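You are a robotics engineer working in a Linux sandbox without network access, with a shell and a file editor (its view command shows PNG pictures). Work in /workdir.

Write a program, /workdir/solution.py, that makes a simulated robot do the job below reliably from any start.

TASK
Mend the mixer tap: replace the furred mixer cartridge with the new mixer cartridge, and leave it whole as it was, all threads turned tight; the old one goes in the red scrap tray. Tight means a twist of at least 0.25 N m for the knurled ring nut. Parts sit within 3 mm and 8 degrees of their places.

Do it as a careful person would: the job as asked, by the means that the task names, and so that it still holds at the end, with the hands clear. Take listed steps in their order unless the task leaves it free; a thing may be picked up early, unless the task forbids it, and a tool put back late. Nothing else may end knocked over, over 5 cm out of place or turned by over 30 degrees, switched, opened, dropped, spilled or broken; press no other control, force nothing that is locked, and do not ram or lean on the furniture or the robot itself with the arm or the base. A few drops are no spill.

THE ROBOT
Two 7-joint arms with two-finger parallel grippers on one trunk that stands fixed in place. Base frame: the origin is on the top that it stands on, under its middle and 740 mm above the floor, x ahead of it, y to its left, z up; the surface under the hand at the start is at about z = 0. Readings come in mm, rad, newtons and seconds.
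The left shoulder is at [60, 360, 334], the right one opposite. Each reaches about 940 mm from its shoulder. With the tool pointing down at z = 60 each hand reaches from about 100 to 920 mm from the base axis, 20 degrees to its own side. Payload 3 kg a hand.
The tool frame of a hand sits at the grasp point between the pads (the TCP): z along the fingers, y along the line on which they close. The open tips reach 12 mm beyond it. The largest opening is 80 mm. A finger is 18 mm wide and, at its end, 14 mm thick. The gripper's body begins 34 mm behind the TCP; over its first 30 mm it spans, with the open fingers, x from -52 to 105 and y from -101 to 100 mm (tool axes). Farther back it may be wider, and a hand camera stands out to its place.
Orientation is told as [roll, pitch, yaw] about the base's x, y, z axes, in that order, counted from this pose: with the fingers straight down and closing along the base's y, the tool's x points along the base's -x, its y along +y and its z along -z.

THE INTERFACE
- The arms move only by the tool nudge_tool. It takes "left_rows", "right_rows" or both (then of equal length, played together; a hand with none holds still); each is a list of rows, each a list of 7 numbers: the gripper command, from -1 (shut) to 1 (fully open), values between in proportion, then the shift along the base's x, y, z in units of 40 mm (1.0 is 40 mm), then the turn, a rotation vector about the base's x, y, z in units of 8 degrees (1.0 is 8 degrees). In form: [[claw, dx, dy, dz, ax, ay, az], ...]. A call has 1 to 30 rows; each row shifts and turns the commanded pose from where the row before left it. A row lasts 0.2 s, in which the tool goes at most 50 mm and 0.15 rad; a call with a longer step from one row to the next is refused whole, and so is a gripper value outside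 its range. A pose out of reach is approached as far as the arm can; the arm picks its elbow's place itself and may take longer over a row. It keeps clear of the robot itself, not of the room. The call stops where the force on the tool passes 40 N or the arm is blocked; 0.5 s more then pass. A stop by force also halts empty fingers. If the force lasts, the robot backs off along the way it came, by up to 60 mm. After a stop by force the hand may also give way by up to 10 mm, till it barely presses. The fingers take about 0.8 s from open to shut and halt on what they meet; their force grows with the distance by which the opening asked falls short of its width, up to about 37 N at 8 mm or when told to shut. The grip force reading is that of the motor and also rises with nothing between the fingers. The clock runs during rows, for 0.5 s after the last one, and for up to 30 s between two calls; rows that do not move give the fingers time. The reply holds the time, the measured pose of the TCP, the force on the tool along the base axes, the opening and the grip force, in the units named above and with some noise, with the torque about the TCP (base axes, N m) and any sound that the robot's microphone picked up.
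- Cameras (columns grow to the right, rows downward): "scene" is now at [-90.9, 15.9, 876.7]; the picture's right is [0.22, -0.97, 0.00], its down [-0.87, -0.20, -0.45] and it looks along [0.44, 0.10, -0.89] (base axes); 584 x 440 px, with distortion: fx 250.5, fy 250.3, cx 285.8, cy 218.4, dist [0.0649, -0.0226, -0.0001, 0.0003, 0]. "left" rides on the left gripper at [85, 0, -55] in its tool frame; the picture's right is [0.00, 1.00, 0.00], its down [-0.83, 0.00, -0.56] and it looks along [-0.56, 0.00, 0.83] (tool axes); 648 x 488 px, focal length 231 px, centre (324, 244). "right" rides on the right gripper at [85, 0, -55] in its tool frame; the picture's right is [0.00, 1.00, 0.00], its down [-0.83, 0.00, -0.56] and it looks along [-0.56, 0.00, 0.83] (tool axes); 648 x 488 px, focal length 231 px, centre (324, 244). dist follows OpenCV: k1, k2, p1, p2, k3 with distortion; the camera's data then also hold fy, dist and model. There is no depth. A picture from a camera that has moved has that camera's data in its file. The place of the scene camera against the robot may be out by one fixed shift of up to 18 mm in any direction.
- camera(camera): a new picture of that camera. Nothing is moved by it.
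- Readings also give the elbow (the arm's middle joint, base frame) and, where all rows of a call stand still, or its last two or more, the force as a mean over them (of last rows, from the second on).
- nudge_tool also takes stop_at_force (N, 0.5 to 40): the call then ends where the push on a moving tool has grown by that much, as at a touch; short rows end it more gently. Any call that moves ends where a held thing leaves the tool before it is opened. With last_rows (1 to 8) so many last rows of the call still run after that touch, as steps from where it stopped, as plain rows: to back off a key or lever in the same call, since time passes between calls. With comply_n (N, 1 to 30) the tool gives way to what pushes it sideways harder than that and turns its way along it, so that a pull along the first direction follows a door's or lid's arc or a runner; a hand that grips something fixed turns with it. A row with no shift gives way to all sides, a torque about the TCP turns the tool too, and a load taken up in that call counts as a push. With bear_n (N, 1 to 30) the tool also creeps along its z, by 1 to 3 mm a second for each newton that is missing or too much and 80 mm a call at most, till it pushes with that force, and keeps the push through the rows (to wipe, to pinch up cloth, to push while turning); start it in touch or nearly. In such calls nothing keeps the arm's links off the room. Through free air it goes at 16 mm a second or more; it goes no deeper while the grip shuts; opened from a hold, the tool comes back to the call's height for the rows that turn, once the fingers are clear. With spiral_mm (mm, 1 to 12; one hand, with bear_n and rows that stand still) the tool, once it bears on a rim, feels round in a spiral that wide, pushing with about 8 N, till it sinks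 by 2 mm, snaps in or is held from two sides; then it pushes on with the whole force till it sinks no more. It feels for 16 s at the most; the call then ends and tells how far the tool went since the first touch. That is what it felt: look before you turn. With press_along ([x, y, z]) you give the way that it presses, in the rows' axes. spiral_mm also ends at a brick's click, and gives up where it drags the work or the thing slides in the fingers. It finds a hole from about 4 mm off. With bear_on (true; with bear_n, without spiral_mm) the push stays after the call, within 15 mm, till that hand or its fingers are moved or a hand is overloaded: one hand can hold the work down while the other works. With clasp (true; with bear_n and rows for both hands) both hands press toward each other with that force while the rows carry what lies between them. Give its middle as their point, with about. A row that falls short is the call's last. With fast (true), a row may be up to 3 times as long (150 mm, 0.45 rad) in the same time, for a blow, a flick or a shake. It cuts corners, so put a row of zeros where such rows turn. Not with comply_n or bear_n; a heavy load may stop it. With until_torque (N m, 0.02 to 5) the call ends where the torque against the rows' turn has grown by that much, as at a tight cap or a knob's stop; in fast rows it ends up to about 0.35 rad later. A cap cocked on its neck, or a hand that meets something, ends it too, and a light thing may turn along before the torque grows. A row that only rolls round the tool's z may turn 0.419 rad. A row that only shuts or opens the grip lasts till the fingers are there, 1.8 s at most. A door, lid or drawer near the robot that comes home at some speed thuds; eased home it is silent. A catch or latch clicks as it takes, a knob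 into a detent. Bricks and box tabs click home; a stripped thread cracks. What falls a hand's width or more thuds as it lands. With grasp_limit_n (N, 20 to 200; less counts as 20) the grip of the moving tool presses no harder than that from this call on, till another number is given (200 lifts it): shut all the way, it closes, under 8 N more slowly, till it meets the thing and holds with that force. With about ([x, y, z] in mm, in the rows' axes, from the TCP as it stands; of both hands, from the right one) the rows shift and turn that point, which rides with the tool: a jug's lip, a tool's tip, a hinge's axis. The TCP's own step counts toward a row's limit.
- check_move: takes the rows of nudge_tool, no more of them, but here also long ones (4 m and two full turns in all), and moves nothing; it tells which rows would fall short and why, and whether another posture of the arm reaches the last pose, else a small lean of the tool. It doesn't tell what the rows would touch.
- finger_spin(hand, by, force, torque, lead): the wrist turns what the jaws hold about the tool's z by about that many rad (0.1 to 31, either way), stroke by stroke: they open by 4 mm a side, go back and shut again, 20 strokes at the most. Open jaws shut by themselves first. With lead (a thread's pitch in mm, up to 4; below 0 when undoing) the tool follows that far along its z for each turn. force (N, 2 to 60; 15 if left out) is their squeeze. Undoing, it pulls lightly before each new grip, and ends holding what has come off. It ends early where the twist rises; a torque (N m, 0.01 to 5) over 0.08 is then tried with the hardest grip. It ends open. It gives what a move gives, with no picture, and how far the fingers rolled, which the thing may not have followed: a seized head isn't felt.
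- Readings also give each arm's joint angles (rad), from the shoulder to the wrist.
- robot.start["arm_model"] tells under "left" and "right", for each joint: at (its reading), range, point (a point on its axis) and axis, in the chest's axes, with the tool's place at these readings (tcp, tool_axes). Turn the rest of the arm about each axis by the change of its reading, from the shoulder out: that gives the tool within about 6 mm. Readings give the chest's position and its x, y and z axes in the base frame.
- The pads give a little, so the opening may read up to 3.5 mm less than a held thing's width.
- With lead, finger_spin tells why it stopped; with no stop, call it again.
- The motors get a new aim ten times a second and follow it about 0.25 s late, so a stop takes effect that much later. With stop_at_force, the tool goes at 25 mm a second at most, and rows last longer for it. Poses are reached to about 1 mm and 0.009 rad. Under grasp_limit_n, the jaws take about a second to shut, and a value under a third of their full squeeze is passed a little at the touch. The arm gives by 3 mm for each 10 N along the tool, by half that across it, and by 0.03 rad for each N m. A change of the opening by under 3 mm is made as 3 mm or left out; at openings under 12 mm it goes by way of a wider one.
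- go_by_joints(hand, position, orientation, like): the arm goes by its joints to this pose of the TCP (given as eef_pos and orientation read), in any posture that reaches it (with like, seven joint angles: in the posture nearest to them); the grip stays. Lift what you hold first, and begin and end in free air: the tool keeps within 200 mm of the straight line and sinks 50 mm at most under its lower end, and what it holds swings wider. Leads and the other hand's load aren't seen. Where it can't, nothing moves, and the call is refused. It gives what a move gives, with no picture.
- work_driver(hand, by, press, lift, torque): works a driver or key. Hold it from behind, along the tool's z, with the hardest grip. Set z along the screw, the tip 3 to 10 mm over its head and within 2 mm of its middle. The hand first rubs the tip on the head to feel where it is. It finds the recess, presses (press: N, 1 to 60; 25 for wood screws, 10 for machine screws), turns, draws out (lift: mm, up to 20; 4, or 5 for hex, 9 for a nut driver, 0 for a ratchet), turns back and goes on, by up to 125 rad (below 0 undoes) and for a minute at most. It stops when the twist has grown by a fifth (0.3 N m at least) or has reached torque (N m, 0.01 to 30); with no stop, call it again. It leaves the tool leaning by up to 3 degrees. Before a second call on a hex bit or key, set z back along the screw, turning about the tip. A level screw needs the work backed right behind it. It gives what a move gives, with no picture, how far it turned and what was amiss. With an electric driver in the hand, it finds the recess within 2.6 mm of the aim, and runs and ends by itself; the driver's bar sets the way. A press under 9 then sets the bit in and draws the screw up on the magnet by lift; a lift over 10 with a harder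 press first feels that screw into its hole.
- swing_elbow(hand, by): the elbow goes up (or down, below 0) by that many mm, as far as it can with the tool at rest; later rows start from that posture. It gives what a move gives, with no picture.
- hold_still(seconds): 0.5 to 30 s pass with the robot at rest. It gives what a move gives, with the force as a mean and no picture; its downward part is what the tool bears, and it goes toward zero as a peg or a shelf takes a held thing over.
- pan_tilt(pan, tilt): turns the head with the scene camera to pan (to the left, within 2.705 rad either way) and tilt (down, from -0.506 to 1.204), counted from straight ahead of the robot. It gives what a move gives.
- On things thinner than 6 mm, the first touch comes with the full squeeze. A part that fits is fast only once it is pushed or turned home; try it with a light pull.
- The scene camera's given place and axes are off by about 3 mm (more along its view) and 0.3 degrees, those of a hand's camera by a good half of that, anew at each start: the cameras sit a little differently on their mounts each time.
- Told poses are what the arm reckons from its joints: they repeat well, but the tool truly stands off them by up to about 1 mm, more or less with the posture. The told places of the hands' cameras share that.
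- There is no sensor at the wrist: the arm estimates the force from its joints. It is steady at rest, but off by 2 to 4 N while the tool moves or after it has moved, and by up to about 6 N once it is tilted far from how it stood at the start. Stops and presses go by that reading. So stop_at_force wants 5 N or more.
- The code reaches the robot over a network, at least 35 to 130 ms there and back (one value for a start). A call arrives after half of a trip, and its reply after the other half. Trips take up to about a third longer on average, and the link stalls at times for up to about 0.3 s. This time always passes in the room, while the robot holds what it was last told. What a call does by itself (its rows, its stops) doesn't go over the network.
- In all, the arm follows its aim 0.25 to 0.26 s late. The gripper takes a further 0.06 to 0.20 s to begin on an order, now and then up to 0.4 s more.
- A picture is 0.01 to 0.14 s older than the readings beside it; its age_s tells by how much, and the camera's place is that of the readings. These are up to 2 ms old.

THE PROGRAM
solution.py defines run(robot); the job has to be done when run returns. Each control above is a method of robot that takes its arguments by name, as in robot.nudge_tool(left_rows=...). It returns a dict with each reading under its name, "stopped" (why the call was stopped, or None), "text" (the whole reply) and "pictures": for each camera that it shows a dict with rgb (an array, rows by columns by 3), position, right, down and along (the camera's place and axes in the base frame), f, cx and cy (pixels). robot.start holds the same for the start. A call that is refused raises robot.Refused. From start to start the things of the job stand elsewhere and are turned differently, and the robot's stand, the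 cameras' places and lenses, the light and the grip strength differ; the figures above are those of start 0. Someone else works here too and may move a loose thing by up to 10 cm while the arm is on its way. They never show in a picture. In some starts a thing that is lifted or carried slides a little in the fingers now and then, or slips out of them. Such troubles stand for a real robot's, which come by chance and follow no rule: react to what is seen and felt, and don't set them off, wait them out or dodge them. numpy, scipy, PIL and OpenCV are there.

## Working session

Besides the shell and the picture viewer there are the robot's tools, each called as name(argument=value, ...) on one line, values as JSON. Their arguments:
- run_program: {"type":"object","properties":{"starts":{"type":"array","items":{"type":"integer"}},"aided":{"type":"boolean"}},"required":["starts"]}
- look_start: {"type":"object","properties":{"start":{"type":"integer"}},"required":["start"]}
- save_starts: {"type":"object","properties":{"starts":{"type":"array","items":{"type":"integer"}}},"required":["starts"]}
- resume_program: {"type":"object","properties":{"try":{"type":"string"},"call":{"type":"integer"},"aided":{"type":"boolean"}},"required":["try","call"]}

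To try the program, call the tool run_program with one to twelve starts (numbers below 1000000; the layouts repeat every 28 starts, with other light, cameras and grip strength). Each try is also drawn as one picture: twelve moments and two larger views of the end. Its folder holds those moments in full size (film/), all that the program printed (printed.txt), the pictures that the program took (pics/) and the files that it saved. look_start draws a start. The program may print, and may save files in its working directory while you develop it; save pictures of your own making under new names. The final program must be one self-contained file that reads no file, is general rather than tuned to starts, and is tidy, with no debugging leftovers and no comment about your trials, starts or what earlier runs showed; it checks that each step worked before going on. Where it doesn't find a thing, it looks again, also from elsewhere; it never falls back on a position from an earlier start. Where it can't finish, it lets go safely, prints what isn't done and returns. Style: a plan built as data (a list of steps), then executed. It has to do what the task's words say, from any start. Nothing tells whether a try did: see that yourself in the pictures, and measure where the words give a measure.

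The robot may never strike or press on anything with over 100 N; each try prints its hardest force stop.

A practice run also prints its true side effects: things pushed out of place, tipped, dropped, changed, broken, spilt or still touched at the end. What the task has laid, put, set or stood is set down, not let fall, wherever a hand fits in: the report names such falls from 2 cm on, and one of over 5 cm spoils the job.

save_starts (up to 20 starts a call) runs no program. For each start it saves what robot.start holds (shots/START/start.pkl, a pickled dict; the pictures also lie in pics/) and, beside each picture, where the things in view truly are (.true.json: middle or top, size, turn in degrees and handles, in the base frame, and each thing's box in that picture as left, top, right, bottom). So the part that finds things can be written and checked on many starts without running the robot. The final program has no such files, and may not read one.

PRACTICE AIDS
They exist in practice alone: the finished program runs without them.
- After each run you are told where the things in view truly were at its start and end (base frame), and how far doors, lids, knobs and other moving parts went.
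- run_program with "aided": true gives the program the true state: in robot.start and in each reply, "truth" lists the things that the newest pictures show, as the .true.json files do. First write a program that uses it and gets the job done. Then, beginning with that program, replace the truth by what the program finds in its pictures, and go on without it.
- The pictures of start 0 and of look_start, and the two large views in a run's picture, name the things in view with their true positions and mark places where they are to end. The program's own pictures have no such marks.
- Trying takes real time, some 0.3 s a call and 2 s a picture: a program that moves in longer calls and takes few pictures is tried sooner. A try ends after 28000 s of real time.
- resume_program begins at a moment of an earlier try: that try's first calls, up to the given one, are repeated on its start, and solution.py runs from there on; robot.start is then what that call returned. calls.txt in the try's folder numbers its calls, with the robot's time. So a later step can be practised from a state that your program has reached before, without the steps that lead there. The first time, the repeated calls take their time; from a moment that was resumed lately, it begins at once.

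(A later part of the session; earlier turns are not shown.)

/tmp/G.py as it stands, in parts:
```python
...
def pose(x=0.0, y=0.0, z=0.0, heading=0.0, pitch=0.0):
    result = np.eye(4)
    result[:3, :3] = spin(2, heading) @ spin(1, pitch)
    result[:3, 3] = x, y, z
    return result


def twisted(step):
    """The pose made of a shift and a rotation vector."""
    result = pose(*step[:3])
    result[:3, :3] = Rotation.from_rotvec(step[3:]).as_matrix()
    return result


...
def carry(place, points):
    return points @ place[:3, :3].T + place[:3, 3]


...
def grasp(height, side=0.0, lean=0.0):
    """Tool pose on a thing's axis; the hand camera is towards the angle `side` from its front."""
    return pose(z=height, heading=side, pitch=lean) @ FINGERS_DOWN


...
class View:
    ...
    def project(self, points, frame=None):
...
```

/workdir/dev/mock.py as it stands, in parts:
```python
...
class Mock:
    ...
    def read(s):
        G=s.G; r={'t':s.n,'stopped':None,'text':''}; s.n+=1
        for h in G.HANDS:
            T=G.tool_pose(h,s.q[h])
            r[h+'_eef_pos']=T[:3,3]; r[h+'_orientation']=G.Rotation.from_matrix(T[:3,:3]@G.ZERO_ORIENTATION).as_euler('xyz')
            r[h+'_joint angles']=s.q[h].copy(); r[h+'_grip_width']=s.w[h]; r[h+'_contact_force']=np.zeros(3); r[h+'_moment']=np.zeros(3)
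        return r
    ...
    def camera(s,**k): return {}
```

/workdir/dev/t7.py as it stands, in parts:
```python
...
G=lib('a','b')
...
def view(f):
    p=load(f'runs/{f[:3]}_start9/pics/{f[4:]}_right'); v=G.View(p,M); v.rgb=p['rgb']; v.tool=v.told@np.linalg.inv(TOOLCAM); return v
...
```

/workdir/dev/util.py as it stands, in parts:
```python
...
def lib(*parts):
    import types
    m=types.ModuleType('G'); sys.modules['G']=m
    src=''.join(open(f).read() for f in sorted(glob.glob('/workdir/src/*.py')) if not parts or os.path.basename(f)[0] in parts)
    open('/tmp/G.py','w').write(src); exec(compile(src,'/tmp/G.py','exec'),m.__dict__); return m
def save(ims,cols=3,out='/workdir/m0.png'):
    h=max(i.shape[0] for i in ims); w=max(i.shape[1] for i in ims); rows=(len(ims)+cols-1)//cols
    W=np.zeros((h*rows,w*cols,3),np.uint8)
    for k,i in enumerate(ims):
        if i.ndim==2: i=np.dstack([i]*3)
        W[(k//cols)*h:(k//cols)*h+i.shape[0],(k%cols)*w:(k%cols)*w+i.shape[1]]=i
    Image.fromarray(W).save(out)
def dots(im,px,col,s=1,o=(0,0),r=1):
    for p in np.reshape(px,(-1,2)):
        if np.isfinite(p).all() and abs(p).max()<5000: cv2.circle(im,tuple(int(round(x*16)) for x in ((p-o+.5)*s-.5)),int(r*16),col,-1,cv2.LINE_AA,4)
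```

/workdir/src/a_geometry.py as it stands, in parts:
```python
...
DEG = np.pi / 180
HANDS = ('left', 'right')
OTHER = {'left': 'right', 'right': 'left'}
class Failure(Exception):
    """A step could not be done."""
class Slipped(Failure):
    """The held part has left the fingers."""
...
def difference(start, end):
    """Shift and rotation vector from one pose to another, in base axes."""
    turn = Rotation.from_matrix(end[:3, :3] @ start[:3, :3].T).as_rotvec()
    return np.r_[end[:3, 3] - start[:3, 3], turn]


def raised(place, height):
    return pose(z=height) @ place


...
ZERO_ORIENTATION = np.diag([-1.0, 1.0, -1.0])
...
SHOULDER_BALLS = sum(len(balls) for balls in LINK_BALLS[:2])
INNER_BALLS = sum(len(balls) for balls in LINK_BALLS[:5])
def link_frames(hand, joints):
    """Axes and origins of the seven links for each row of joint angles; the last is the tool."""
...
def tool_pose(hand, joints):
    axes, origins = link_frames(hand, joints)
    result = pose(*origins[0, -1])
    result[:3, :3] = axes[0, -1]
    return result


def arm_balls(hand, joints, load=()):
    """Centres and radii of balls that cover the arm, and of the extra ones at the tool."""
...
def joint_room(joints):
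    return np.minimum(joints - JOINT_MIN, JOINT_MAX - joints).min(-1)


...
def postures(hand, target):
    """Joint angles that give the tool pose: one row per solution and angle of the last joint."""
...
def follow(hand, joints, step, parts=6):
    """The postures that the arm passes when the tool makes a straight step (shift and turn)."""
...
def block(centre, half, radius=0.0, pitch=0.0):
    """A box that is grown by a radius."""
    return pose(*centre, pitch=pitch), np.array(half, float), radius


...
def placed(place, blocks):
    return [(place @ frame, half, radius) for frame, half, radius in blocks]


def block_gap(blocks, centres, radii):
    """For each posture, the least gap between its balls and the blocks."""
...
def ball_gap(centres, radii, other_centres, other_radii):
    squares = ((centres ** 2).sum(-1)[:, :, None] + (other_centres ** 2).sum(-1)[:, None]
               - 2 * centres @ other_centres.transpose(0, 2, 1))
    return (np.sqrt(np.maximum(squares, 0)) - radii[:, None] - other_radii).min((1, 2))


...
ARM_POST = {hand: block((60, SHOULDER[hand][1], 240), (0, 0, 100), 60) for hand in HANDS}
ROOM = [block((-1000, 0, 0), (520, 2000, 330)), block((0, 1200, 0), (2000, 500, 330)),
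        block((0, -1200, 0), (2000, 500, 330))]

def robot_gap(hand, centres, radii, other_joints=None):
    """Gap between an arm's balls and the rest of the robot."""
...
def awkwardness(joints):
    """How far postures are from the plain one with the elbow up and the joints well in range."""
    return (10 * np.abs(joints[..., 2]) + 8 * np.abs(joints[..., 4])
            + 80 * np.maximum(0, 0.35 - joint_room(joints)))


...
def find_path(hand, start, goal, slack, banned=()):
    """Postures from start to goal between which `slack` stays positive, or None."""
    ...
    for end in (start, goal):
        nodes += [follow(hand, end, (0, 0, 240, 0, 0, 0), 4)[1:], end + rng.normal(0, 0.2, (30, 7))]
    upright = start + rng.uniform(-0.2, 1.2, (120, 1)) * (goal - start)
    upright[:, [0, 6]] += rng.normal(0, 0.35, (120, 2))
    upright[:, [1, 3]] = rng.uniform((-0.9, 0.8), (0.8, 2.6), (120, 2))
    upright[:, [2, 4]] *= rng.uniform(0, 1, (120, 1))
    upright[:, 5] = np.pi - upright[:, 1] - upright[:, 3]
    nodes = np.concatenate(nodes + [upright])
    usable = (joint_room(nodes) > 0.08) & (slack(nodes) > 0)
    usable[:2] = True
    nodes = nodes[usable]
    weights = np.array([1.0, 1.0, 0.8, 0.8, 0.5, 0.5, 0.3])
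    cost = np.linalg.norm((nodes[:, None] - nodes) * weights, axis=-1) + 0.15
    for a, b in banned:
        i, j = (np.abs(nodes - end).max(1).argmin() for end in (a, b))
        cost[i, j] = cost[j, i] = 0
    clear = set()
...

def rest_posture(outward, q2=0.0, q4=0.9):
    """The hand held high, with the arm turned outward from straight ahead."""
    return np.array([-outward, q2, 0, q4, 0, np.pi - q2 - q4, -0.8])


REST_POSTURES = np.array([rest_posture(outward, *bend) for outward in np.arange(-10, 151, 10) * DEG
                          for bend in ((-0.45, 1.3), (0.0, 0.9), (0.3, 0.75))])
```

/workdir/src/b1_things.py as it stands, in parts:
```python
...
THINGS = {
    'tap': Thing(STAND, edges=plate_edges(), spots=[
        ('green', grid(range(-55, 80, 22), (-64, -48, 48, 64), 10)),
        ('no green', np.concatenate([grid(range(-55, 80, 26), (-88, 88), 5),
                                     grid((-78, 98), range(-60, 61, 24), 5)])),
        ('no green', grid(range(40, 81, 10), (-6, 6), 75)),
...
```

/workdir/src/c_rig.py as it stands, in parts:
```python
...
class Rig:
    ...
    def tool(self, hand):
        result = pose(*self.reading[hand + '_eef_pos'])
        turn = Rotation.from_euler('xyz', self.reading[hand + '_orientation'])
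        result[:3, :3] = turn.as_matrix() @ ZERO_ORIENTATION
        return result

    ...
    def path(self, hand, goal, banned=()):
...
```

View /workdir/m0.png

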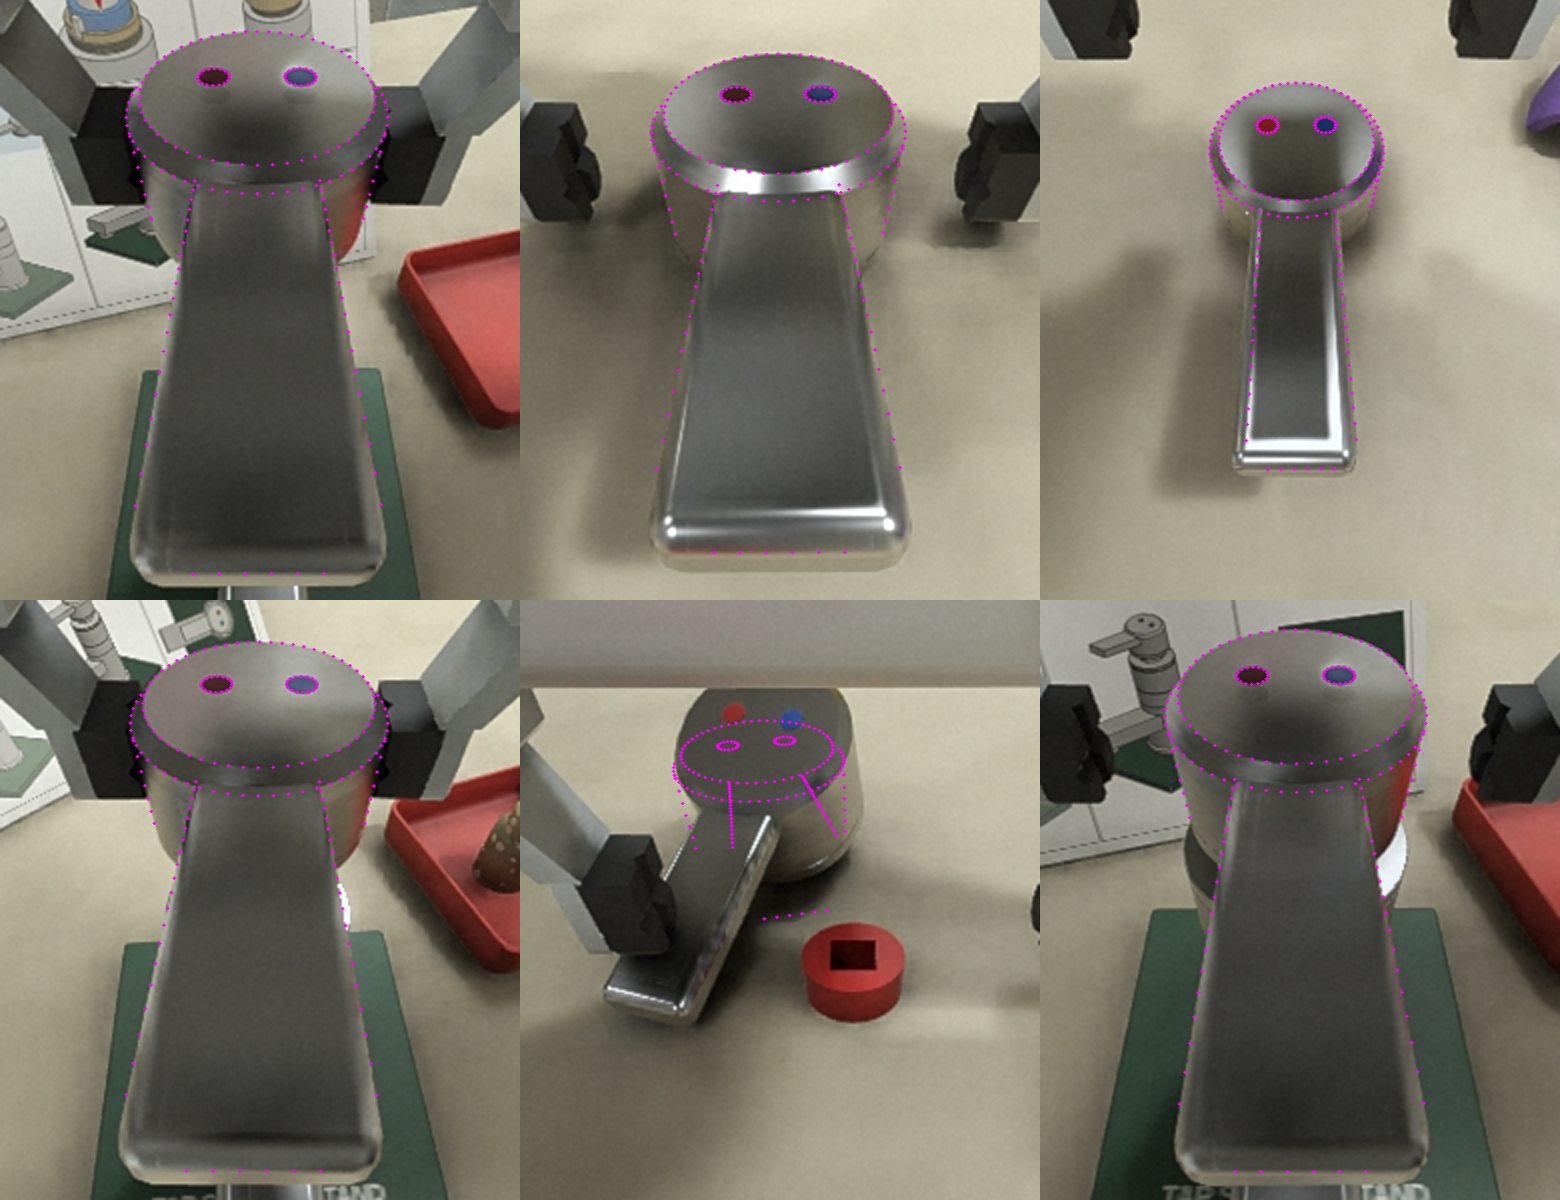

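```bash
cd /workdir && cat > dev/t9.py <<'E'
import sys; sys.path.insert(0,'dev')
import t7
from t7 import *
t7.M=G.twisted(np.r_[0,-1.3,0.3,np.radians([-.04,-.12,.2])])
ims=[]
for f,g in [('012/143',67),('012/146',67),('009/097',(259.3,292.5,4,-79)),('009/134',(259.3,292.5,4,-79)),('006/053',(259.3,292.5,4,-79)),('009/126',67),('009/120',67),('009/130',(228,63.5,40,-109))]:
    v=view(f); p=v.tool@np.linalg.inv(G.grasp(g)) if np.isscalar(g) else G.pose(*g[:3],np.radians(g[3]-90))
    c=v.project(G.carry(p,np.array([0.,0,42]))).astype(int); o=np.clip(c-(70,70),0,(648-140,488-140))
    im=cv2.resize(v.rgb[o[1]:o[1]+140,o[0]:o[0]+140],None,fx=3,fy=3,interpolation=cv2.INTER_CUBIC)
    dots(im,v.project(G.carry(p,np.array([(x,y,z) for x in (20.5,) for y in (-3,3) for z in (24,34)]))),(255,0,255),3,o,1.3); ims.append(im[::-1,::-1])
save(ims,4)
E
python3 dev/t9.py
```

```text
(no output)
```

View /workdir/m0.png

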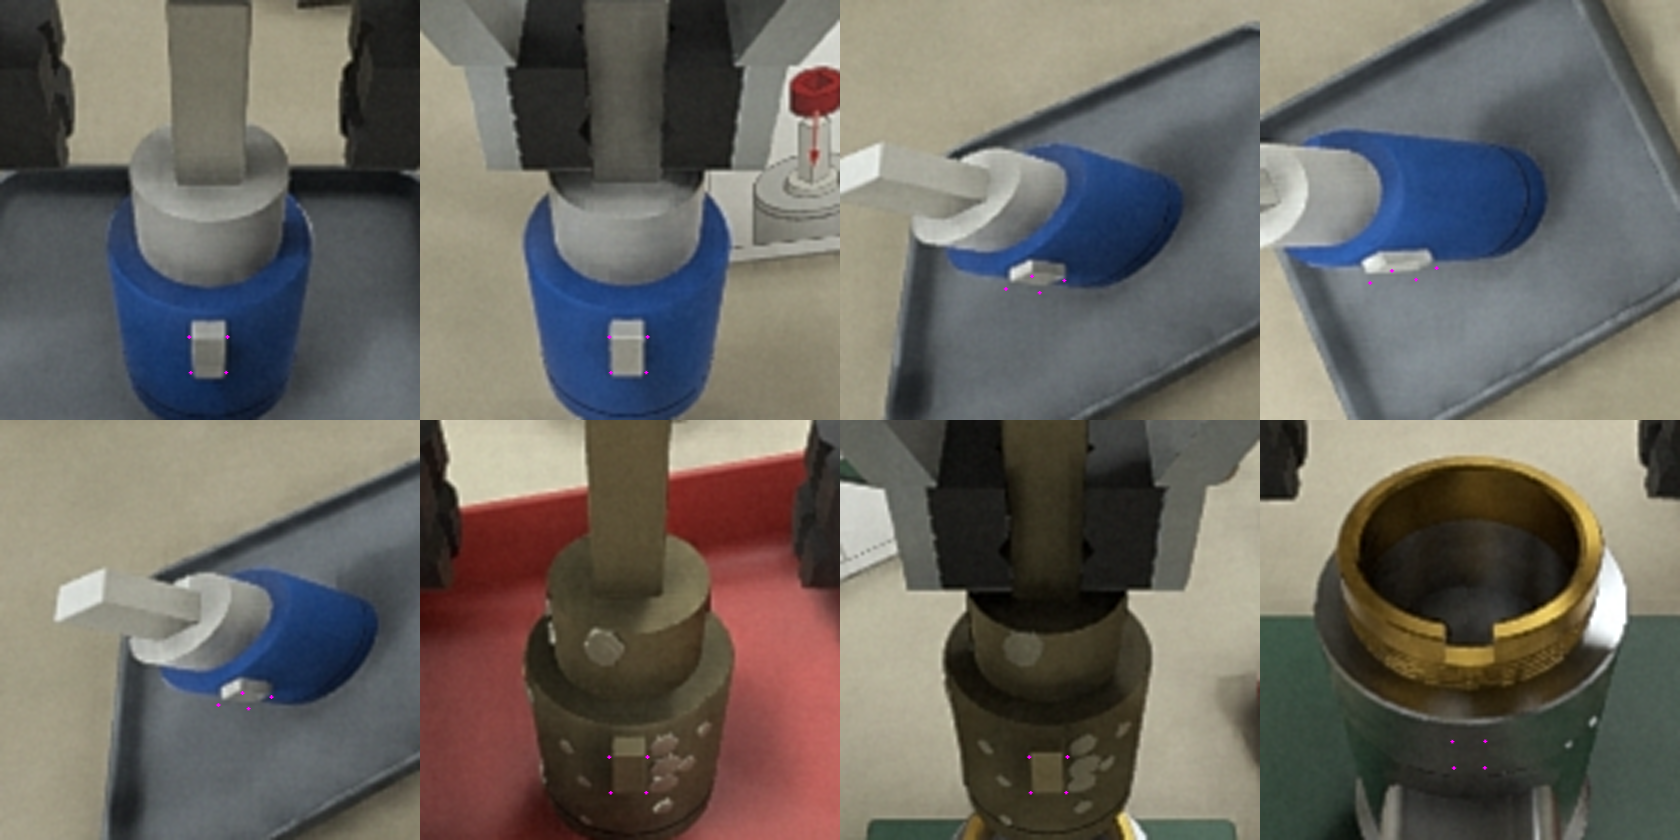

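```bash
cd /workdir && python3 - <<'E'
import re
p='src/a_geometry.py'; s=open(p).read()
s=s.replace("""ROOM = [block((-1000, 0, 0), (520, 2000, 330)), block((0, 1200, 0), (2000, 500, 330)),
        block((0, -1200, 0), (2000, 500, 330))]""","""ROOM = [block((-1000, 0, 0), (520, 2000, 450)), block((0, 1200, 0), (2000, 500, 450)),
        block((0, -1200, 0), (2000, 500, 450))]""")
s=s.replace("def rest_posture(outward, q2=0.0, q4=0.9):","def rest_posture(outward, q2=0.25, q4=0.7):")
s=s.replace("for bend in ((-0.45, 1.3), (0.0, 0.9), (0.3, 0.75))])","for bend in ((-0.45, 1.3), (-0.2, 1.0), (0.25, 0.7))])")
s=s.replace("usable = (joint_room(nodes) > 0.08) & (slack(nodes) > 0)","usable = (joint_room(nodes) > 0.08) & (np.abs(nodes[:, 1]) > 0.12) & (slack(nodes) > 0)")
open(p,'w').write(s)
E
cat > src/c_rig.py <<'E'


# --------------------------------------------------------------------------------- motion

ROBOT_MARGIN, ROOM_MARGIN, TRAVEL_MARGIN = 12.0, 15.0, 20.0
CLUTTER_HEIGHT, UNSEEN_HEIGHT = 25.0, 420.0
SWEEP_STEP = 8 * DEG


@dataclass
class Stance:
    """A way to come straight down to a thing: the grasp and the postures from there upward."""
    hand: str
    hold: np.ndarray
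    rise: float
    line: np.ndarray
    merit: float


class Rig:
    """The robot's readings and moves, and the places of the things that it has to avoid."""

    def __init__(self, robot):
        self.robot, self.reading = robot, robot.start
        self.opening = {hand: 80.0 for hand in HANDS}
        self.at = {}
        self.held = self.holder = self.in_hand = None

    def call(self, control, **arguments):
        """Make a move; tell why it was stopped, if it was."""
        self.reading = getattr(self.robot, control)(**arguments)
        if self.held and self.width(self.holder) < THINGS[self.held].width - 5:
            raise Slipped(f'the {self.held} has left the fingers')
        return self.reading['stopped']

    def tool(self, hand):
        result = pose(*self.reading[hand + '_eef_pos'])
        turn = Rotation.from_euler('xyz', self.reading[hand + '_orientation'])
        result[:3, :3] = turn.as_matrix() @ ZERO_ORIENTATION
        return result

    def joints(self, hand):
        return np.array(self.reading[hand + '_joint angles'], float)

    def force(self, hand):
        return np.array(self.reading[hand + '_contact_force'], float)

    def twist(self, hand):
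        return self.reading[hand + '_moment'][2]

    def width(self, hand):
        return self.reading[hand + '_grip_width']

    def rows(self, hand, step, pace):
        step = np.r_[step, np.zeros(6 - len(step))]
        count = max(np.linalg.norm(step[:3]) / pace, np.linalg.norm(step[3:]) / 0.14)
        count = int(count) + 1
        row = np.r_[self.opening[hand] / 40 - 1, step[:3] / 40, step[3:] / (8 * DEG)]
        row[1:] /= count
        return [row.tolist()] * count

    def step(self, hand, step, pace=20.0, **options):
        """Shift and turn the tool's aim, by `pace` mm a row at most."""
        rows = self.rows(hand, step, pace)
        for first in range(0, len(rows), 30):
            stopped = self.call('nudge_tool', **{hand + '_rows': rows[first:first + 30]}, **options)
            if stopped:
                return stopped
        return None

    def move(self, hand, target, within=2.0, pace=20.0):
        """Go straight to a pose in free air, correcting what the arm falls short."""
        for _ in range(4):
            error = difference(self.tool(hand), target)
            if np.linalg.norm(error * (1, 1, 0.5, 60, 60, 20)) < within:
                return
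            if self.step(hand, error, pace):
                raise Failure(f'the {hand} arm was stopped: {self.reading["stopped"]}')
        if np.linalg.norm(difference(self.tool(hand), target)[:3]) > within + 3:
            raise Failure(f'the {hand} hand does not get where it should')

    def feel(self, hand, height, force=7.0):
        """Go straight up or down to a height, or till a touch; tell how far short the tool is."""
        for _ in range(4):
            before = self.tool(hand)[2, 3]
            stopped = self.step(hand, (0, 0, height - before), 4, stop_at_force=force)
            if not stopped or abs(self.tool(hand)[2, 3] - before) < 0.7:
                break
        return abs(height - self.tool(hand)[2, 3])

    def grip(self, hand, opening):
        self.opening[hand] = float(np.clip(opening, 0, 80))
        self.step(hand, np.zeros(3))

    def blocks(self, ignore=()):
        return ROOM + [item for name, place in self.at.items() if name not in ignore
                       for item in placed(place, THINGS[name].blocks)]

    def load(self, hand, opening=None):
        """Balls that cover the fingers and what they hold, in the tool's frame."""
        half = (self.width(hand) if opening is None else opening) / 2
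        balls = [(0, side * (half + out), z, radius) for side in (1, -1)
                 for out, z, radius in ((7, 2, 12), (22, -20, 16))]
        if self.held and hand == self.holder:
            cover = np.array(THINGS[self.held].balls)
            balls += list(np.c_[carry(self.in_hand, cover[:, :3]), cover[:, 3]])
        return balls

    @staticmethod
    def slack(hand, joints, blocks, other_joints=None, load=()):
        """How much more room than they need the postures have."""
        centres, radii = arm_balls(hand, joints, load)
        height = (centres[..., 2] - radii)[:, SHOULDER_BALLS:len(radii) - len(load)].min(1)
        return np.minimum(robot_gap(hand, centres, radii, other_joints) - ROBOT_MARGIN,
                          np.minimum(block_gap(blocks, centres, radii) - ROOM_MARGIN, height - 8))

    def best_rest(self, hand, line):
        """The rest posture of the other arm that leaves this arm most room, and that room."""
        mine, idle = arm_balls(hand, line), self.joints(OTHER[hand])
        choices = np.vstack([idle, REST_POSTURES])
        gaps = np.array([ball_gap(*mine, *arm_balls(OTHER[hand], rest)).min() for rest in choices])
        effort = np.abs(choices - idle).max(1)
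        best = np.argmax(np.minimum(gaps, 70) - 5 * effort - 8 * (effort > 0))
        return choices[best], gaps[best] - ROBOT_MARGIN

    def stances(self, place, options, rise, ignore=(), opening=80.0, keep=5):
        """Stances at a place, best first, from options (hand, grasp, bonus)."""
        def merit(joints, slack):
            return np.minimum(slack, 35) + 2 * np.minimum(slack - 12, 0) - awkwardness(joints)

        blocks, ranked, found = self.blocks(ignore), [], []
        loads = {hand: self.load(hand, opening) for hand in HANDS}
        for hand, hold, bonus in options:
            joints = postures(hand, place @ hold)
            if len(joints):
                joints = joints[np.argsort(awkwardness(joints))[:80:2]]
                merits = merit(joints, self.slack(hand, joints, blocks, load=loads[hand]))
                merits -= 2 * np.abs(joints - self.joints(hand)).max(1)
                ranked.append((merits.max() + bonus, bonus, hand, hold, joints[merits.argmax()]))
        for _, bonus, hand, hold, joints in sorted(ranked, key=lambda item: -item[0])[:3 * keep]:
            line = follow(hand, joints, (0, 0, rise, 0, 0, 0), 4)
            short = difference(tool_pose(hand, line[-1]), raised(place @ hold, rise))
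            if np.abs(short).max() > 1 or joint_room(line).min() < 0.08:
                continue
            slack = np.minimum(self.slack(hand, line, blocks, load=loads[hand]),
                               self.best_rest(hand, line)[1])
            if slack.min() > 0:
                effort = 2 * np.abs(line[-1] - self.joints(hand)).max()
                found.append(Stance(hand, hold, rise, line, merit(line, slack).min() + bonus - effort))
        return sorted(found, key=lambda stance: -stance.merit)[:keep]

    def sweep(self, hand, joints, limit, ignore=(), other_joints=None):
        """How far the hand can turn about the upright each way, and the postures on the way."""
        blocks, ends, passed = self.blocks(ignore), [], [joints[None]]
        for sign in (-1, 1):
            count = int(limit / SWEEP_STEP + 0.01)
            way = follow(hand, joints, (0, 0, 0, 0, 0, sign * count * SWEEP_STEP), count)[1:]
            free = ((self.slack(hand, way, blocks, other_joints, self.load(hand)) > 0)
                    & (joint_room(way) > 0.12))
            count = np.cumprod(free).sum()
            ends.append(sign * count * SWEEP_STEP)
            passed.append(way[:count])
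        return ends, np.concatenate(passed)

    def path(self, hand, goal, banned=()):
        start, idle = self.joints(hand), self.joints(OTHER[hand])
        floor = block((0, 0, 0), (2000, 2000, CLUTTER_HEIGHT if self.at else UNSEEN_HEIGHT))
        blocks, load = self.blocks(), self.load(hand)

        def spare(joints):
            outer = (item[..., INNER_BALLS:, :] if item.ndim > 1 else item[INNER_BALLS:]
                     for item in arm_balls(hand, joints, load))
            return np.minimum(self.slack(hand, joints, blocks, idle, load),
                              block_gap([floor], *outer) - ROOM_MARGIN) - TRAVEL_MARGIN

        ends = np.array([start, goal])
        lack = np.maximum(0, 4 - spare(ends))

        def eased(joints):
            nearness = np.clip(1.5 - np.abs(joints[:, None] - ends)[..., :6].max(-1) / 0.4, 0, 1)
            return spare(joints) + (lack * nearness).max(1)

        return find_path(hand, start, goal, eased, banned)

    def glide(self, hand, start, end):
        """Go by the joints between two postures, in pieces along which the tool runs straight.

        Tells whether the arm has kept to the postures asked for.
        """
        line = np.linspace(start, end, 11)
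        way = link_frames(hand, line)[1][:, -1]
        if (np.linalg.norm(way - np.linspace(way[0], way[-1], 11), axis=1).max() > 110
                or way[:, 2].min() < min(way[0, 2], way[-1, 2]) - 30):
            middle = line[3 + np.minimum(np.abs(line[3:8, 1]), 0.15).argmax()]
            return self.glide(hand, start, middle) and self.glide(hand, middle, end)
        target = tool_pose(hand, end)
        angles = Rotation.from_matrix(target[:3, :3] @ ZERO_ORIENTATION).as_euler('xyz')
        if self.call('go_by_joints', hand=hand, position=target[:3, 3].tolist(),
                     orientation=angles.tolist(), like=end.tolist()):
            raise Failure(f'the {hand} arm was stopped on its way: {self.reading["stopped"]}')
        return np.abs(self.joints(hand) - end).max() < 0.3

    def travel(self, hand, goal):
        """Bring an arm to a posture round all obstacles; tell whether there was a way."""
        banned = []
        for _ in range(8):
            off = np.diff(link_frames(hand, [self.joints(hand), goal])[1], axis=0)
            if np.abs(off).max() < 25 and abs(self.joints(hand)[6] - goal[6]) < 0.3:
                return True
            route = self.path(hand, goal, banned)
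            if route is None:
                return False
            for leg in zip(route, route[1:]):
                try:
                    if not self.glide(hand, *leg):
                        break
                except self.robot.Refused:
                    banned.append(leg)
                    break
        return False

    def rest(self, hand):
        return self.travel(hand, rest_posture(110 * DEG))

    def make_way(self, hand, line):
        """Move the other arm out of the way of this arm's postures, if it is in it."""
        other = OTHER[hand]
        rest = self.best_rest(hand, line)[0]
        return self.travel(other, rest) or self.rest(hand) and self.travel(other, rest)

    def approach(self, stances, place):
        """Go to the top of the first stance that can be reached, and return it."""
        for stance in stances:
            hand = stance.hand
            if self.make_way(hand, stance.line) and (
                    self.travel(hand, stance.line[-1])
                    or self.rest(OTHER[hand]) and self.travel(hand, stance.line[-1])):
                self.move(hand, raised(place @ stance.hold, stance.rise))
                return stance
        raise Failure('no arm can get there')
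E
cat > dev/x_survey.py <<'E'

def run(robot):
    import pickle
    rig=Rig(robot)
    up=rig.rows('left',(0,0,200),25)
    rig.call('nudge_tool',left_rows=up,right_rows=up)
    for h in HANDS:
        ok=rig.rest(h)
        if not ok or np.abs(rig.joints(h)-rest_posture(110*DEG)).max()>.1: print(h,ok,rig.reading['t'],rig.joints(h))
    rig.call('pan_tilt',pan=0,tilt=1.204)
    r=robot.camera(camera='scene')
    pickle.dump(r,open('scene.pkl','wb'))
E
cat src/a_geometry.py src/b1_things.py src/c_rig.py dev/x_survey.py > solution.py
python3 - <<'E'
import sys,time; sys.path.insert(0,'/workdir/dev')
from util import *; from mock import Mock
G=lib('a','b','c')
print(G.tool_pose('right',G.rest_posture(110*G.DEG)).round(2))
for s in range(28):
    m=Mock(G,s); r=G.Rig(m); t=time.time()
    up=r.rows('left',(0,0,200),25); r.call('nudge_tool',left_rows=up,right_rows=up)
    print(s,[r.rest(h) for h in G.HANDS],len(m.log),round(time.time()-t,1),end=' | ')
E
```

```text
[[-4.4000e-01  9.0000e-01 -0.0000e+00 -1.1459e+02]
 [ 9.0000e-01  4.4000e-01 -0.0000e+00 -8.3969e+02]
 [-0.0000e+00 -0.0000e+00 -1.0000e+00  7.0324e+02]
 [ 0.0000e+00  0.0000e+00  0.0000e+00  1.0000e+00]]
0 [True, True] 5 0.3 | 1 [True, True] 6 0.2 | 2 [True, True] 6 0.2 | 3 [True, True] 6 0.2 | 4 [True, True] 5 0.2 | 5 [True, True] 6 0.2 | 6 [True, True] 6 0.2 | 7 [True, True] 6 0.2 | 8 [True, True] 6 0.2 | 9 [True, True] 5 0.2 | 10 [True, True] 5 0.2 | 11 [True, True] 5 0.2 | 12 [True, True] 6 0.2 | 13 [True, True] 6 0.2 | 14 [True, True] 6 0.2 | 15 [True, True] 5 0.2 | 16 [True, True] 6 0.2 | 17 [True, True] 5 0.2 | 18 [True, True] 6 0.2 | 19 [True, True] 6 0.2 | 20 [True, True] 5 0.2 | 21 [True, True] 6 0.2 | 22 [True, True] 6 0.2 | 23 [True, True] 5 0.2 | 24 [True, True] 6 0.2 | 25 [True, True] 6 0.2 | 26 [True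, True] 6 0.2 | 27 [True, True] 5 0.2 | 
```

```bash
cd /workdir && sed -i 's/def rest_posture(outward, q2=0.25, q4=0.7):/def rest_posture(outward, q2=-0.2, q4=1.0):/' src/a_geometry.py && cat src/a_geometry.py src/b1_things.py src/c_rig.py dev/x_survey.py > solution.py && python3 - <<'E'
import sys,time; sys.path.insert(0,'/workdir/dev')
from util import *; from mock import Mock
G=lib('a','b','c')
print(G.tool_pose('right',G.rest_posture(110*G.DEG))[:3,3].round(),G.tool_pose('right',G.rest_posture(0))[:3].round(2))
E
```

```text
[ -51. -665.  780.] [[-7.0000e-01 -7.2000e-01 -0.0000e+00  3.8406e+02]
 [-7.2000e-01  7.0000e-01  0.0000e+00 -3.6000e+02]
 [ 0.0000e+00  0.0000e+00 -1.0000e+00  7.7981e+02]]
```

run_program(starts=[10,11,12,13,14,15,16,17,18], aided=true)

```text
start 10: the program ran to its end; ended at 18 s after 9 calls; force stops 0; side effects: none; picture: runs/020_start10/film.png
truly, at the start (base frame, mm): mixer tap middle [200.0, 176.0, 53.0], turned -70.0 degrees; new mixer cartridge middle [248.0, 378.0, 44.0], turned -66.0 degrees; tap lever middle [199.0, 176.0, 150.0], turned -70.0 degrees; chrome shroud middle [226.0, 186.0, 109.0], turned -70.0 degrees; red scrap tray top [198.0, -59.0, 4.0], turned -128.0 degrees; leaflet middle [488.0, 221.0, 133.0], turned -90.0 degrees; grey spares tray middle [249.0, 379.0, 6.0], turned -66.0 degrees; red scrap tray middle [198.0, -59.0, 15.0], turned -128.0 degrees
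truly, at the end (base frame, mm): mixer tap middle [200.0, 176.0, 53.0], turned -70.0 degrees; new mixer cartridge middle [248.0, 378.0, 44.0], turned -66.0 degrees; tap lever middle [199.0, 176.0, 150.0], turned -70.0 degrees; chrome shroud middle [226.0, 186.0, 109.0], turned -70.0 degrees; red scrap tray top [198.0, -59.0, 4.0], turned -128.0 degrees

start 11: the program ran to its end; ended at 15 s after 8 calls; force stops 0; side effects: none; picture: runs/020_start11/film.png
truly, at the start (base frame, mm): mixer tap middle [188.0, -117.0, 53.0], turned 26.0 degrees; new mixer cartridge middle [-111.0, -175.0, 44.0], turned 45.0 degrees; tap lever middle [189.0, -118.0, 150.0], turned 26.0 degrees; chrome shroud middle [176.0, -93.0, 109.0], turned 26.0 degrees; red scrap tray top [233.0, 126.0, 4.0], turned 57.0 degrees
truly, at the end (base frame, mm): mixer tap middle [188.0, -117.0, 53.0], turned 26.0 degrees; new mixer cartridge middle [-111.0, -175.0, 44.0], turned 45.0 degrees; tap lever middle [189.0, -118.0, 150.0], turned 26.0 degrees; chrome shroud middle [176.0, -93.0, 109.0], turned 26.0 degrees; red scrap tray top [233.0, 126.0, 4.0], turned 57.0 degrees
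right True 13.5 [-1.808 -0.194 -0.08   0.99  -0.019  2.349 -0.78 ]

start 12: the program ran to its end; ended at 14 s after 8 calls; force stops 0; side effects: none; picture: runs/020_start12/film.png
truly, at the start (base frame, mm): mixer tap middle [141.0, 129.0, 53.0], turned -88.0 degrees; new mixer cartridge middle [267.0, 320.0, 44.0], turned -75.0 degrees; tap lever middle [141.0, 129.0, 150.0], turned -88.0 degrees; chrome shroud middle [169.0, 130.0, 109.0], turned -88.0 degrees; red scrap tray top [279.0, -105.0, 4.0], turned -93.0 degrees; leaflet middle [477.0, 88.0, 133.0], turned -85.0 degrees; grey spares tray middle [268.0, 321.0, 6.0], turned -75.0 degrees
truly, at the end (base frame, mm): mixer tap middle [141.0, 129.0, 53.0], turned -88.0 degrees; new mixer cartridge middle [267.0, 320.0, 44.0], turned -75.0 degrees; tap lever middle [141.0, 129.0, 150.0], turned -88.0 degrees; chrome shroud middle [169.0, 130.0, 109.0], turned -88.0 degrees; red scrap tray top [279.0, -105.0, 4.0], turned -93.0 degrees

start 13: the program ran to its end; ended at 14 s after 8 calls; force stops 0; side effects: none; picture: runs/020_start13/film.png
truly, at the start (base frame, mm): mixer tap middle [204.0, 89.0, 53.0], turned -80.0 degrees; new mixer cartridge middle [234.0, 318.0, 44.0], turned -110.0 degrees; tap lever middle [203.0, 89.0, 150.0], turned -80.0 degrees; chrome shroud middle [231.0, 94.0, 109.0], turned -80.0 degrees; red scrap tray top [248.0, -119.0, 4.0], turned -100.0 degrees; leaflet middle [470.0, 184.0, 133.0], turned -92.0 degrees; grey spares tray middle [236.0, 318.0, 6.0], turned -110.0 degrees
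truly, at the end (base frame, mm): mixer tap middle [204.0, 89.0, 53.0], turned -80.0 degrees; new mixer cartridge middle [234.0, 318.0, 44.0], turned -110.0 degrees; tap lever middle [203.0, 89.0, 150.0], turned -80.0 degrees; chrome shroud middle [231.0, 94.0, 109.0], turned -80.0 degrees; red scrap tray top [248.0, -119.0, 4.0], turned -100.0 degrees

start 14: the program ran to its end; ended at 16 s after 9 calls; force stops 0; side effects: none; picture: runs/020_start14/film.png
truly, at the start (base frame, mm): mixer tap middle [160.0, 153.0, 53.0], turned -107.0 degrees; new mixer cartridge middle [250.0, 414.0, 44.0], turned -103.0 degrees; tap lever middle [160.0, 153.0, 150.0], turned -107.0 degrees; chrome shroud middle [186.0, 145.0, 109.0], turned -107.0 degrees; red scrap tray top [280.0, -52.0, 4.0], turned -90.0 degrees; leaflet middle [461.0, 269.0, 133.0], turned -87.0 degrees; red scrap tray middle [280.0, -52.0, 15.0], turned -90.0 degrees; grey spares tray middle [251.0, 414.0, 6.0], turned -103.0 degrees
truly, at the end (base frame, mm): mixer tap middle [160.0, 153.0, 53.0], turned -107.0 degrees; new mixer cartridge middle [250.0, 414.0, 44.0], turned -103.0 degrees; tap lever middle [160.0, 153.0, 150.0], turned -107.0 degrees; chrome shroud middle [186.0, 145.0, 109.0], turned -107.0 degrees; red scrap tray top [280.0, -52.0, 4.0], turned -90.0 degrees

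start 15: the program ran to its end; ended at 15 s after 7 calls; force stops 0; side effects: none; picture: runs/020_start15/film.png
truly, at the start (base frame, mm): mixer tap middle [149.0, 193.0, 53.0], turned -80.0 degrees; new mixer cartridge middle [245.0, 413.0, 44.0], turned -89.0 degrees; tap lever middle [148.0, 193.0, 150.0], turned -80.0 degrees; chrome shroud middle [176.0, 198.0, 109.0], turned -80.0 degrees; red scrap tray top [219.0, 10.0, 4.0], turned -98.0 degrees; grey spares tray middle [246.0, 413.0, 6.0], turned -89.0 degrees; leaflet middle [451.0, 206.0, 133.0], turned -83.0 degrees
truly, at the end (base frame, mm): mixer tap middle [149.0, 193.0, 53.0], turned -80.0 degrees; new mixer cartridge middle [245.0, 413.0, 44.0], turned -89.0 degrees; tap lever middle [148.0, 193.0, 150.0], turned -80.0 degrees; chrome shroud middle [176.0, 198.0, 109.0], turned -80.0 degrees; red scrap tray top [219.0, 10.0, 4.0], turned -98.0 degrees
left True 5.3 [-1.819 -0.199 -0.075  0.997 -0.016  2.346 -0.782]

start 16: the program ran to its end; ended at 16 s after 8 calls; force stops 0; side effects: none; picture: runs/020_start16/film.png
truly, at the start (base frame, mm): mixer tap middle [96.0, 194.0, 53.0], turned -64.0 degrees; new mixer cartridge middle [210.0, 421.0, 44.0], turned -89.0 degrees; tap lever middle [95.0, 194.0, 150.0], turned -64.0 degrees; chrome shroud middle [120.0, 206.0, 109.0], turned -64.0 degrees; red scrap tray top [223.0, -31.0, 4.0], turned -82.0 degrees; leaflet middle [460.0, 209.0, 133.0], turned -89.0 degrees; grey spares tray middle [212.0, 421.0, 6.0], turned -89.0 degrees
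truly, at the end (base frame, mm): mixer tap middle [96.0, 194.0, 53.0], turned -64.0 degrees; new mixer cartridge middle [210.0, 421.0, 44.0], turned -89.0 degrees; tap lever middle [95.0, 194.0, 150.0], turned -64.0 degrees; chrome shroud middle [120.0, 206.0, 109.0], turned -64.0 degrees; red scrap tray top [223.0, -31.0, 4.0], turned -82.0 degrees

start 17: the program ran to its end; ended at 15 s after 8 calls; force stops 0; side effects: none; picture: runs/020_start17/film.png
truly, at the start (base frame, mm): mixer tap middle [418.0, -81.0, 53.0], turned 86.0 degrees; new mixer cartridge middle [406.0, -246.0, 44.0], turned 104.0 degrees; tap lever middle [418.0, -81.0, 150.0], turned 86.0 degrees; chrome shroud middle [390.0, -79.0, 109.0], turned 86.0 degrees; red scrap tray top [429.0, 203.0, 4.0], turned 90.0 degrees; grey spares tray middle [404.0, -246.0, 6.0], turned 104.0 degrees; red scrap tray middle [429.0, 203.0, 15.0], turned 90.0 degrees
truly, at the end (base frame, mm): mixer tap middle [418.0, -81.0, 53.0], turned 86.0 degrees; new mixer cartridge middle [406.0, -246.0, 44.0], turned 104.0 degrees; tap lever middle [418.0, -81.0, 150.0], turned 86.0 degrees; chrome shroud middle [390.0, -79.0, 109.0], turned 86.0 degrees; red scrap tray top [429.0, 203.0, 4.0], turned 90.0 degrees

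start 18: the program ran to its end; ended at 16 s after 8 calls; force stops 0; side effects: none; picture: runs/020_start18/film.png
truly, at the start (base frame, mm): mixer tap middle [92.0, -144.0, 53.0], turned 52.0 degrees; new mixer cartridge middle [-117.0, -177.0, 44.0], turned 33.0 degrees; tap lever middle [93.0, -145.0, 150.0], turned 52.0 degrees; chrome shroud middle [71.0, -127.0, 109.0], turned 52.0 degrees; red scrap tray top [230.0, 84.0, 4.0], turned 21.0 degrees
truly, at the end (base frame, mm): mixer tap middle [92.0, -144.0, 53.0], turned 52.0 degrees; new mixer cartridge middle [-117.0, -177.0, 44.0], turned 33.0 degrees; tap lever middle [93.0, -145.0, 150.0], turned 52.0 degrees; chrome shroud middle [71.0, -127.0, 109.0], turned 52.0 degrees; red scrap tray top [230.0, 84.0, 4.0], turned 21.0 degrees
right True 15.0 [-1.798 -0.195 -0.086  0.991 -0.023  2.347 -0.784]
```

run_program(starts=[19,20,21,22,23,24,25,26,27], aided=true)

```text
start 19: the program ran to its end; ended at 15 s after 8 calls; force stops 0; side effects: none; picture: runs/021_start19/film.png
truly, at the start (base frame, mm): mixer tap middle [152.0, 168.0, 53.0], turned -52.0 degrees; tap lever middle [151.0, 168.0, 150.0], turned -52.0 degrees; chrome shroud middle [174.0, 185.0, 109.0], turned -52.0 degrees; red scrap tray top [235.0, -45.0, 4.0], turned -106.0 degrees; leaflet middle [486.0, 171.0, 133.0], turned -99.0 degrees
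truly, at the end (base frame, mm): mixer tap middle [152.0, 168.0, 53.0], turned -52.0 degrees; new mixer cartridge middle [216.0, 416.0, 44.0], turned -118.0 degrees; tap lever middle [151.0, 168.0, 150.0], turned -52.0 degrees; chrome shroud middle [174.0, 185.0, 109.0], turned -52.0 degrees; red scrap tray top [235.0, -45.0, 4.0], turned -106.0 degrees

start 20: the program ran to its end; ended at 15 s after 8 calls; force stops 0; side effects: none; picture: runs/021_start20/film.png
truly, at the start (base frame, mm): mixer tap middle [200.0, 135.0, 53.0], turned -97.0 degrees; new mixer cartridge middle [268.0, 361.0, 44.0], turned -59.0 degrees; tap lever middle [200.0, 135.0, 150.0], turned -97.0 degrees; chrome shroud middle [228.0, 131.0, 109.0], turned -97.0 degrees; red scrap tray top [234.0, -51.0, 4.0], turned -84.0 degrees; leaflet middle [464.0, 125.0, 133.0], turned -89.0 degrees; grey spares tray middle [270.0, 362.0, 6.0], turned -59.0 degrees
truly, at the end (base frame, mm): mixer tap middle [200.0, 135.0, 53.0], turned -97.0 degrees; new mixer cartridge middle [268.0, 361.0, 44.0], turned -59.0 degrees; tap lever middle [200.0, 135.0, 150.0], turned -97.0 degrees; chrome shroud middle [228.0, 131.0, 109.0], turned -97.0 degrees; red scrap tray top [234.0, -51.0, 4.0], turned -84.0 degrees

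start 21: the program ran to its end; ended at 16 s after 8 calls; force stops 0; side effects: none; picture: runs/021_start21/film.png
truly, at the start (base frame, mm): mixer tap middle [204.0, 185.0, 53.0], turned -115.0 degrees; new mixer cartridge middle [257.0, 396.0, 44.0], turned -98.0 degrees; tap lever middle [203.0, 185.0, 150.0], turned -115.0 degrees; chrome shroud middle [229.0, 173.0, 109.0], turned -115.0 degrees; red scrap tray top [237.0, -58.0, 4.0], turned -59.0 degrees; leaflet middle [462.0, 311.0, 133.0], turned -96.0 degrees; grey spares tray middle [258.0, 396.0, 6.0], turned -98.0 degrees
truly, at the end (base frame, mm): mixer tap middle [204.0, 185.0, 53.0], turned -115.0 degrees; new mixer cartridge middle [257.0, 396.0, 44.0], turned -98.0 degrees; tap lever middle [203.0, 185.0, 150.0], turned -115.0 degrees; chrome shroud middle [229.0, 173.0, 109.0], turned -115.0 degrees; red scrap tray top [237.0, -58.0, 4.0], turned -59.0 degrees

start 22: the program ran to its end; ended at 15 s after 8 calls; force stops 0; side effects: none; picture: runs/021_start22/film.png
truly, at the start (base frame, mm): mixer tap middle [532.0, 45.0, 53.0], turned 72.0 degrees; new mixer cartridge middle [408.0, -174.0, 44.0], turned 81.0 degrees; tap lever middle [533.0, 45.0, 150.0], turned 72.0 degrees; chrome shroud middle [506.0, 54.0, 109.0], turned 72.0 degrees; red scrap tray top [440.0, 272.0, 4.0], turned 76.0 degrees; red scrap tray middle [440.0, 272.0, 15.0], turned 76.0 degrees; grey spares tray middle [406.0, -174.0, 6.0], turned 81.0 degrees; leaflet middle [193.0, 10.0, 133.0], turned 82.0 degrees
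truly, at the end (base frame, mm): mixer tap middle [532.0, 45.0, 53.0], turned 72.0 degrees; new mixer cartridge middle [408.0, -174.0, 44.0], turned 81.0 degrees; tap lever middle [533.0, 45.0, 150.0], turned 72.0 degrees; chrome shroud middle [506.0, 54.0, 109.0], turned 72.0 degrees; red scrap tray top [440.0, 272.0, 4.0], turned 76.0 degrees

start 23: the program ran to its end; ended at 15 s after 7 calls; force stops 0; side effects: none; picture: runs/021_start23/film.png
truly, at the start (base frame, mm): mixer tap middle [186.0, 149.0, 53.0], turned -99.0 degrees; new mixer cartridge middle [264.0, 410.0, 44.0], turned -105.0 degrees; tap lever middle [186.0, 149.0, 150.0], turned -99.0 degrees; chrome shroud middle [213.0, 145.0, 109.0], turned -99.0 degrees; red scrap tray top [279.0, -65.0, 4.0], turned -76.0 degrees; grey spares tray middle [266.0, 409.0, 6.0], turned -105.0 degrees; leaflet middle [477.0, 254.0, 133.0], turned -84.0 degrees
truly, at the end (base frame, mm): mixer tap middle [186.0, 149.0, 53.0], turned -99.0 degrees; new mixer cartridge middle [264.0, 410.0, 44.0], turned -105.0 degrees; tap lever middle [186.0, 149.0, 150.0], turned -99.0 degrees; chrome shroud middle [213.0, 145.0, 109.0], turned -99.0 degrees; red scrap tray top [279.0, -65.0, 4.0], turned -76.0 degrees

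start 24: the program ran to its end; ended at 13 s after 7 calls; force stops 0; side effects: none; picture: runs/021_start24/film.png
truly, at the start (base frame, mm): mixer tap middle [187.0, 129.0, 53.0], turned -99.0 degrees; new mixer cartridge middle [248.0, 401.0, 44.0], turned -116.0 degrees; tap lever middle [186.0, 129.0, 150.0], turned -99.0 degrees; chrome shroud middle [214.0, 125.0, 109.0], turned -99.0 degrees; red scrap tray top [223.0, -44.0, 4.0], turned -93.0 degrees; leaflet middle [474.0, 155.0, 133.0], turned -81.0 degrees; grey spares tray middle [249.0, 401.0, 6.0], turned -116.0 degrees
truly, at the end (base frame, mm): mixer tap middle [187.0, 129.0, 53.0], turned -99.0 degrees; new mixer cartridge middle [248.0, 401.0, 44.0], turned -116.0 degrees; tap lever middle [186.0, 129.0, 150.0], turned -99.0 degrees; chrome shroud middle [214.0, 125.0, 109.0], turned -99.0 degrees; red scrap tray top [223.0, -44.0, 4.0], turned -93.0 degrees

start 25: the program ran to its end; ended at 15 s after 8 calls; force stops 0; side effects: none; picture: runs/021_start25/film.png
truly, at the start (base frame, mm): mixer tap middle [160.0, 175.0, 53.0], turned -57.0 degrees; tap lever middle [159.0, 174.0, 150.0], turned -57.0 degrees; chrome shroud middle [183.0, 190.0, 109.0], turned -57.0 degrees; red scrap tray top [278.0, -49.0, 4.0], turned -74.0 degrees; leaflet middle [461.0, 306.0, 133.0], turned -98.0 degrees; grey spares tray middle [259.0, 414.0, 6.0], turned -92.0 degrees
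truly, at the end (base frame, mm): mixer tap middle [160.0, 175.0, 53.0], turned -57.0 degrees; new mixer cartridge middle [258.0, 414.0, 44.0], turned -92.0 degrees; tap lever middle [159.0, 174.0, 150.0], turned -57.0 degrees; chrome shroud middle [183.0, 190.0, 109.0], turned -57.0 degrees; red scrap tray top [278.0, -49.0, 4.0], turned -74.0 degrees
right True 14.0 [-1.81  -0.204 -0.077  1.005 -0.023  2.342 -0.778]

start 26: the program ran to its end; ended at 14 s after 7 calls; force stops 0; side effects: none; picture: runs/021_start26/film.png
truly, at the start (base frame, mm): mixer tap middle [120.0, 181.0, 53.0], turned -94.0 degrees; new mixer cartridge middle [245.0, 405.0, 44.0], turned -91.0 degrees; tap lever middle [119.0, 181.0, 150.0], turned -94.0 degrees; chrome shroud middle [147.0, 180.0, 109.0], turned -94.0 degrees; red scrap tray top [206.0, -28.0, 4.0], turned -63.0 degrees; leaflet middle [460.0, 231.0, 133.0], turned -77.0 degrees; grey spares tray middle [246.0, 405.0, 6.0], turned -91.0 degrees
truly, at the end (base frame, mm): mixer tap middle [120.0, 181.0, 53.0], turned -94.0 degrees; new mixer cartridge middle [245.0, 405.0, 44.0], turned -91.0 degrees; tap lever middle [119.0, 181.0, 150.0], turned -94.0 degrees; chrome shroud middle [147.0, 180.0, 109.0], turned -94.0 degrees; red scrap tray top [206.0, -28.0, 4.0], turned -63.0 degrees

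start 27: the program ran to its end; ended at 16 s after 8 calls; force stops 0; side effects: none; picture: runs/021_start27/film.png
truly, at the start (base frame, mm): mixer tap middle [208.0, 108.0, 53.0], turned -108.0 degrees; new mixer cartridge middle [213.0, 312.0, 44.0], turned -98.0 degrees; tap lever middle [208.0, 108.0, 150.0], turned -108.0 degrees; chrome shroud middle [234.0, 99.0, 109.0], turned -108.0 degrees; red scrap tray top [231.0, -135.0, 4.0], turned -115.0 degrees; leaflet middle [445.0, 109.0, 133.0], turned -88.0 degrees; grey spares tray middle [215.0, 312.0, 6.0], turned -98.0 degrees
truly, at the end (base frame, mm): mixer tap middle [208.0, 108.0, 53.0], turned -108.0 degrees; new mixer cartridge middle [213.0, 312.0, 44.0], turned -98.0 degrees; tap lever middle [208.0, 108.0, 150.0], turned -108.0 degrees; chrome shroud middle [234.0, 99.0, 109.0], turned -108.0 degrees; red scrap tray top [231.0, -135.0, 4.0], turned -115.0 degrees
```

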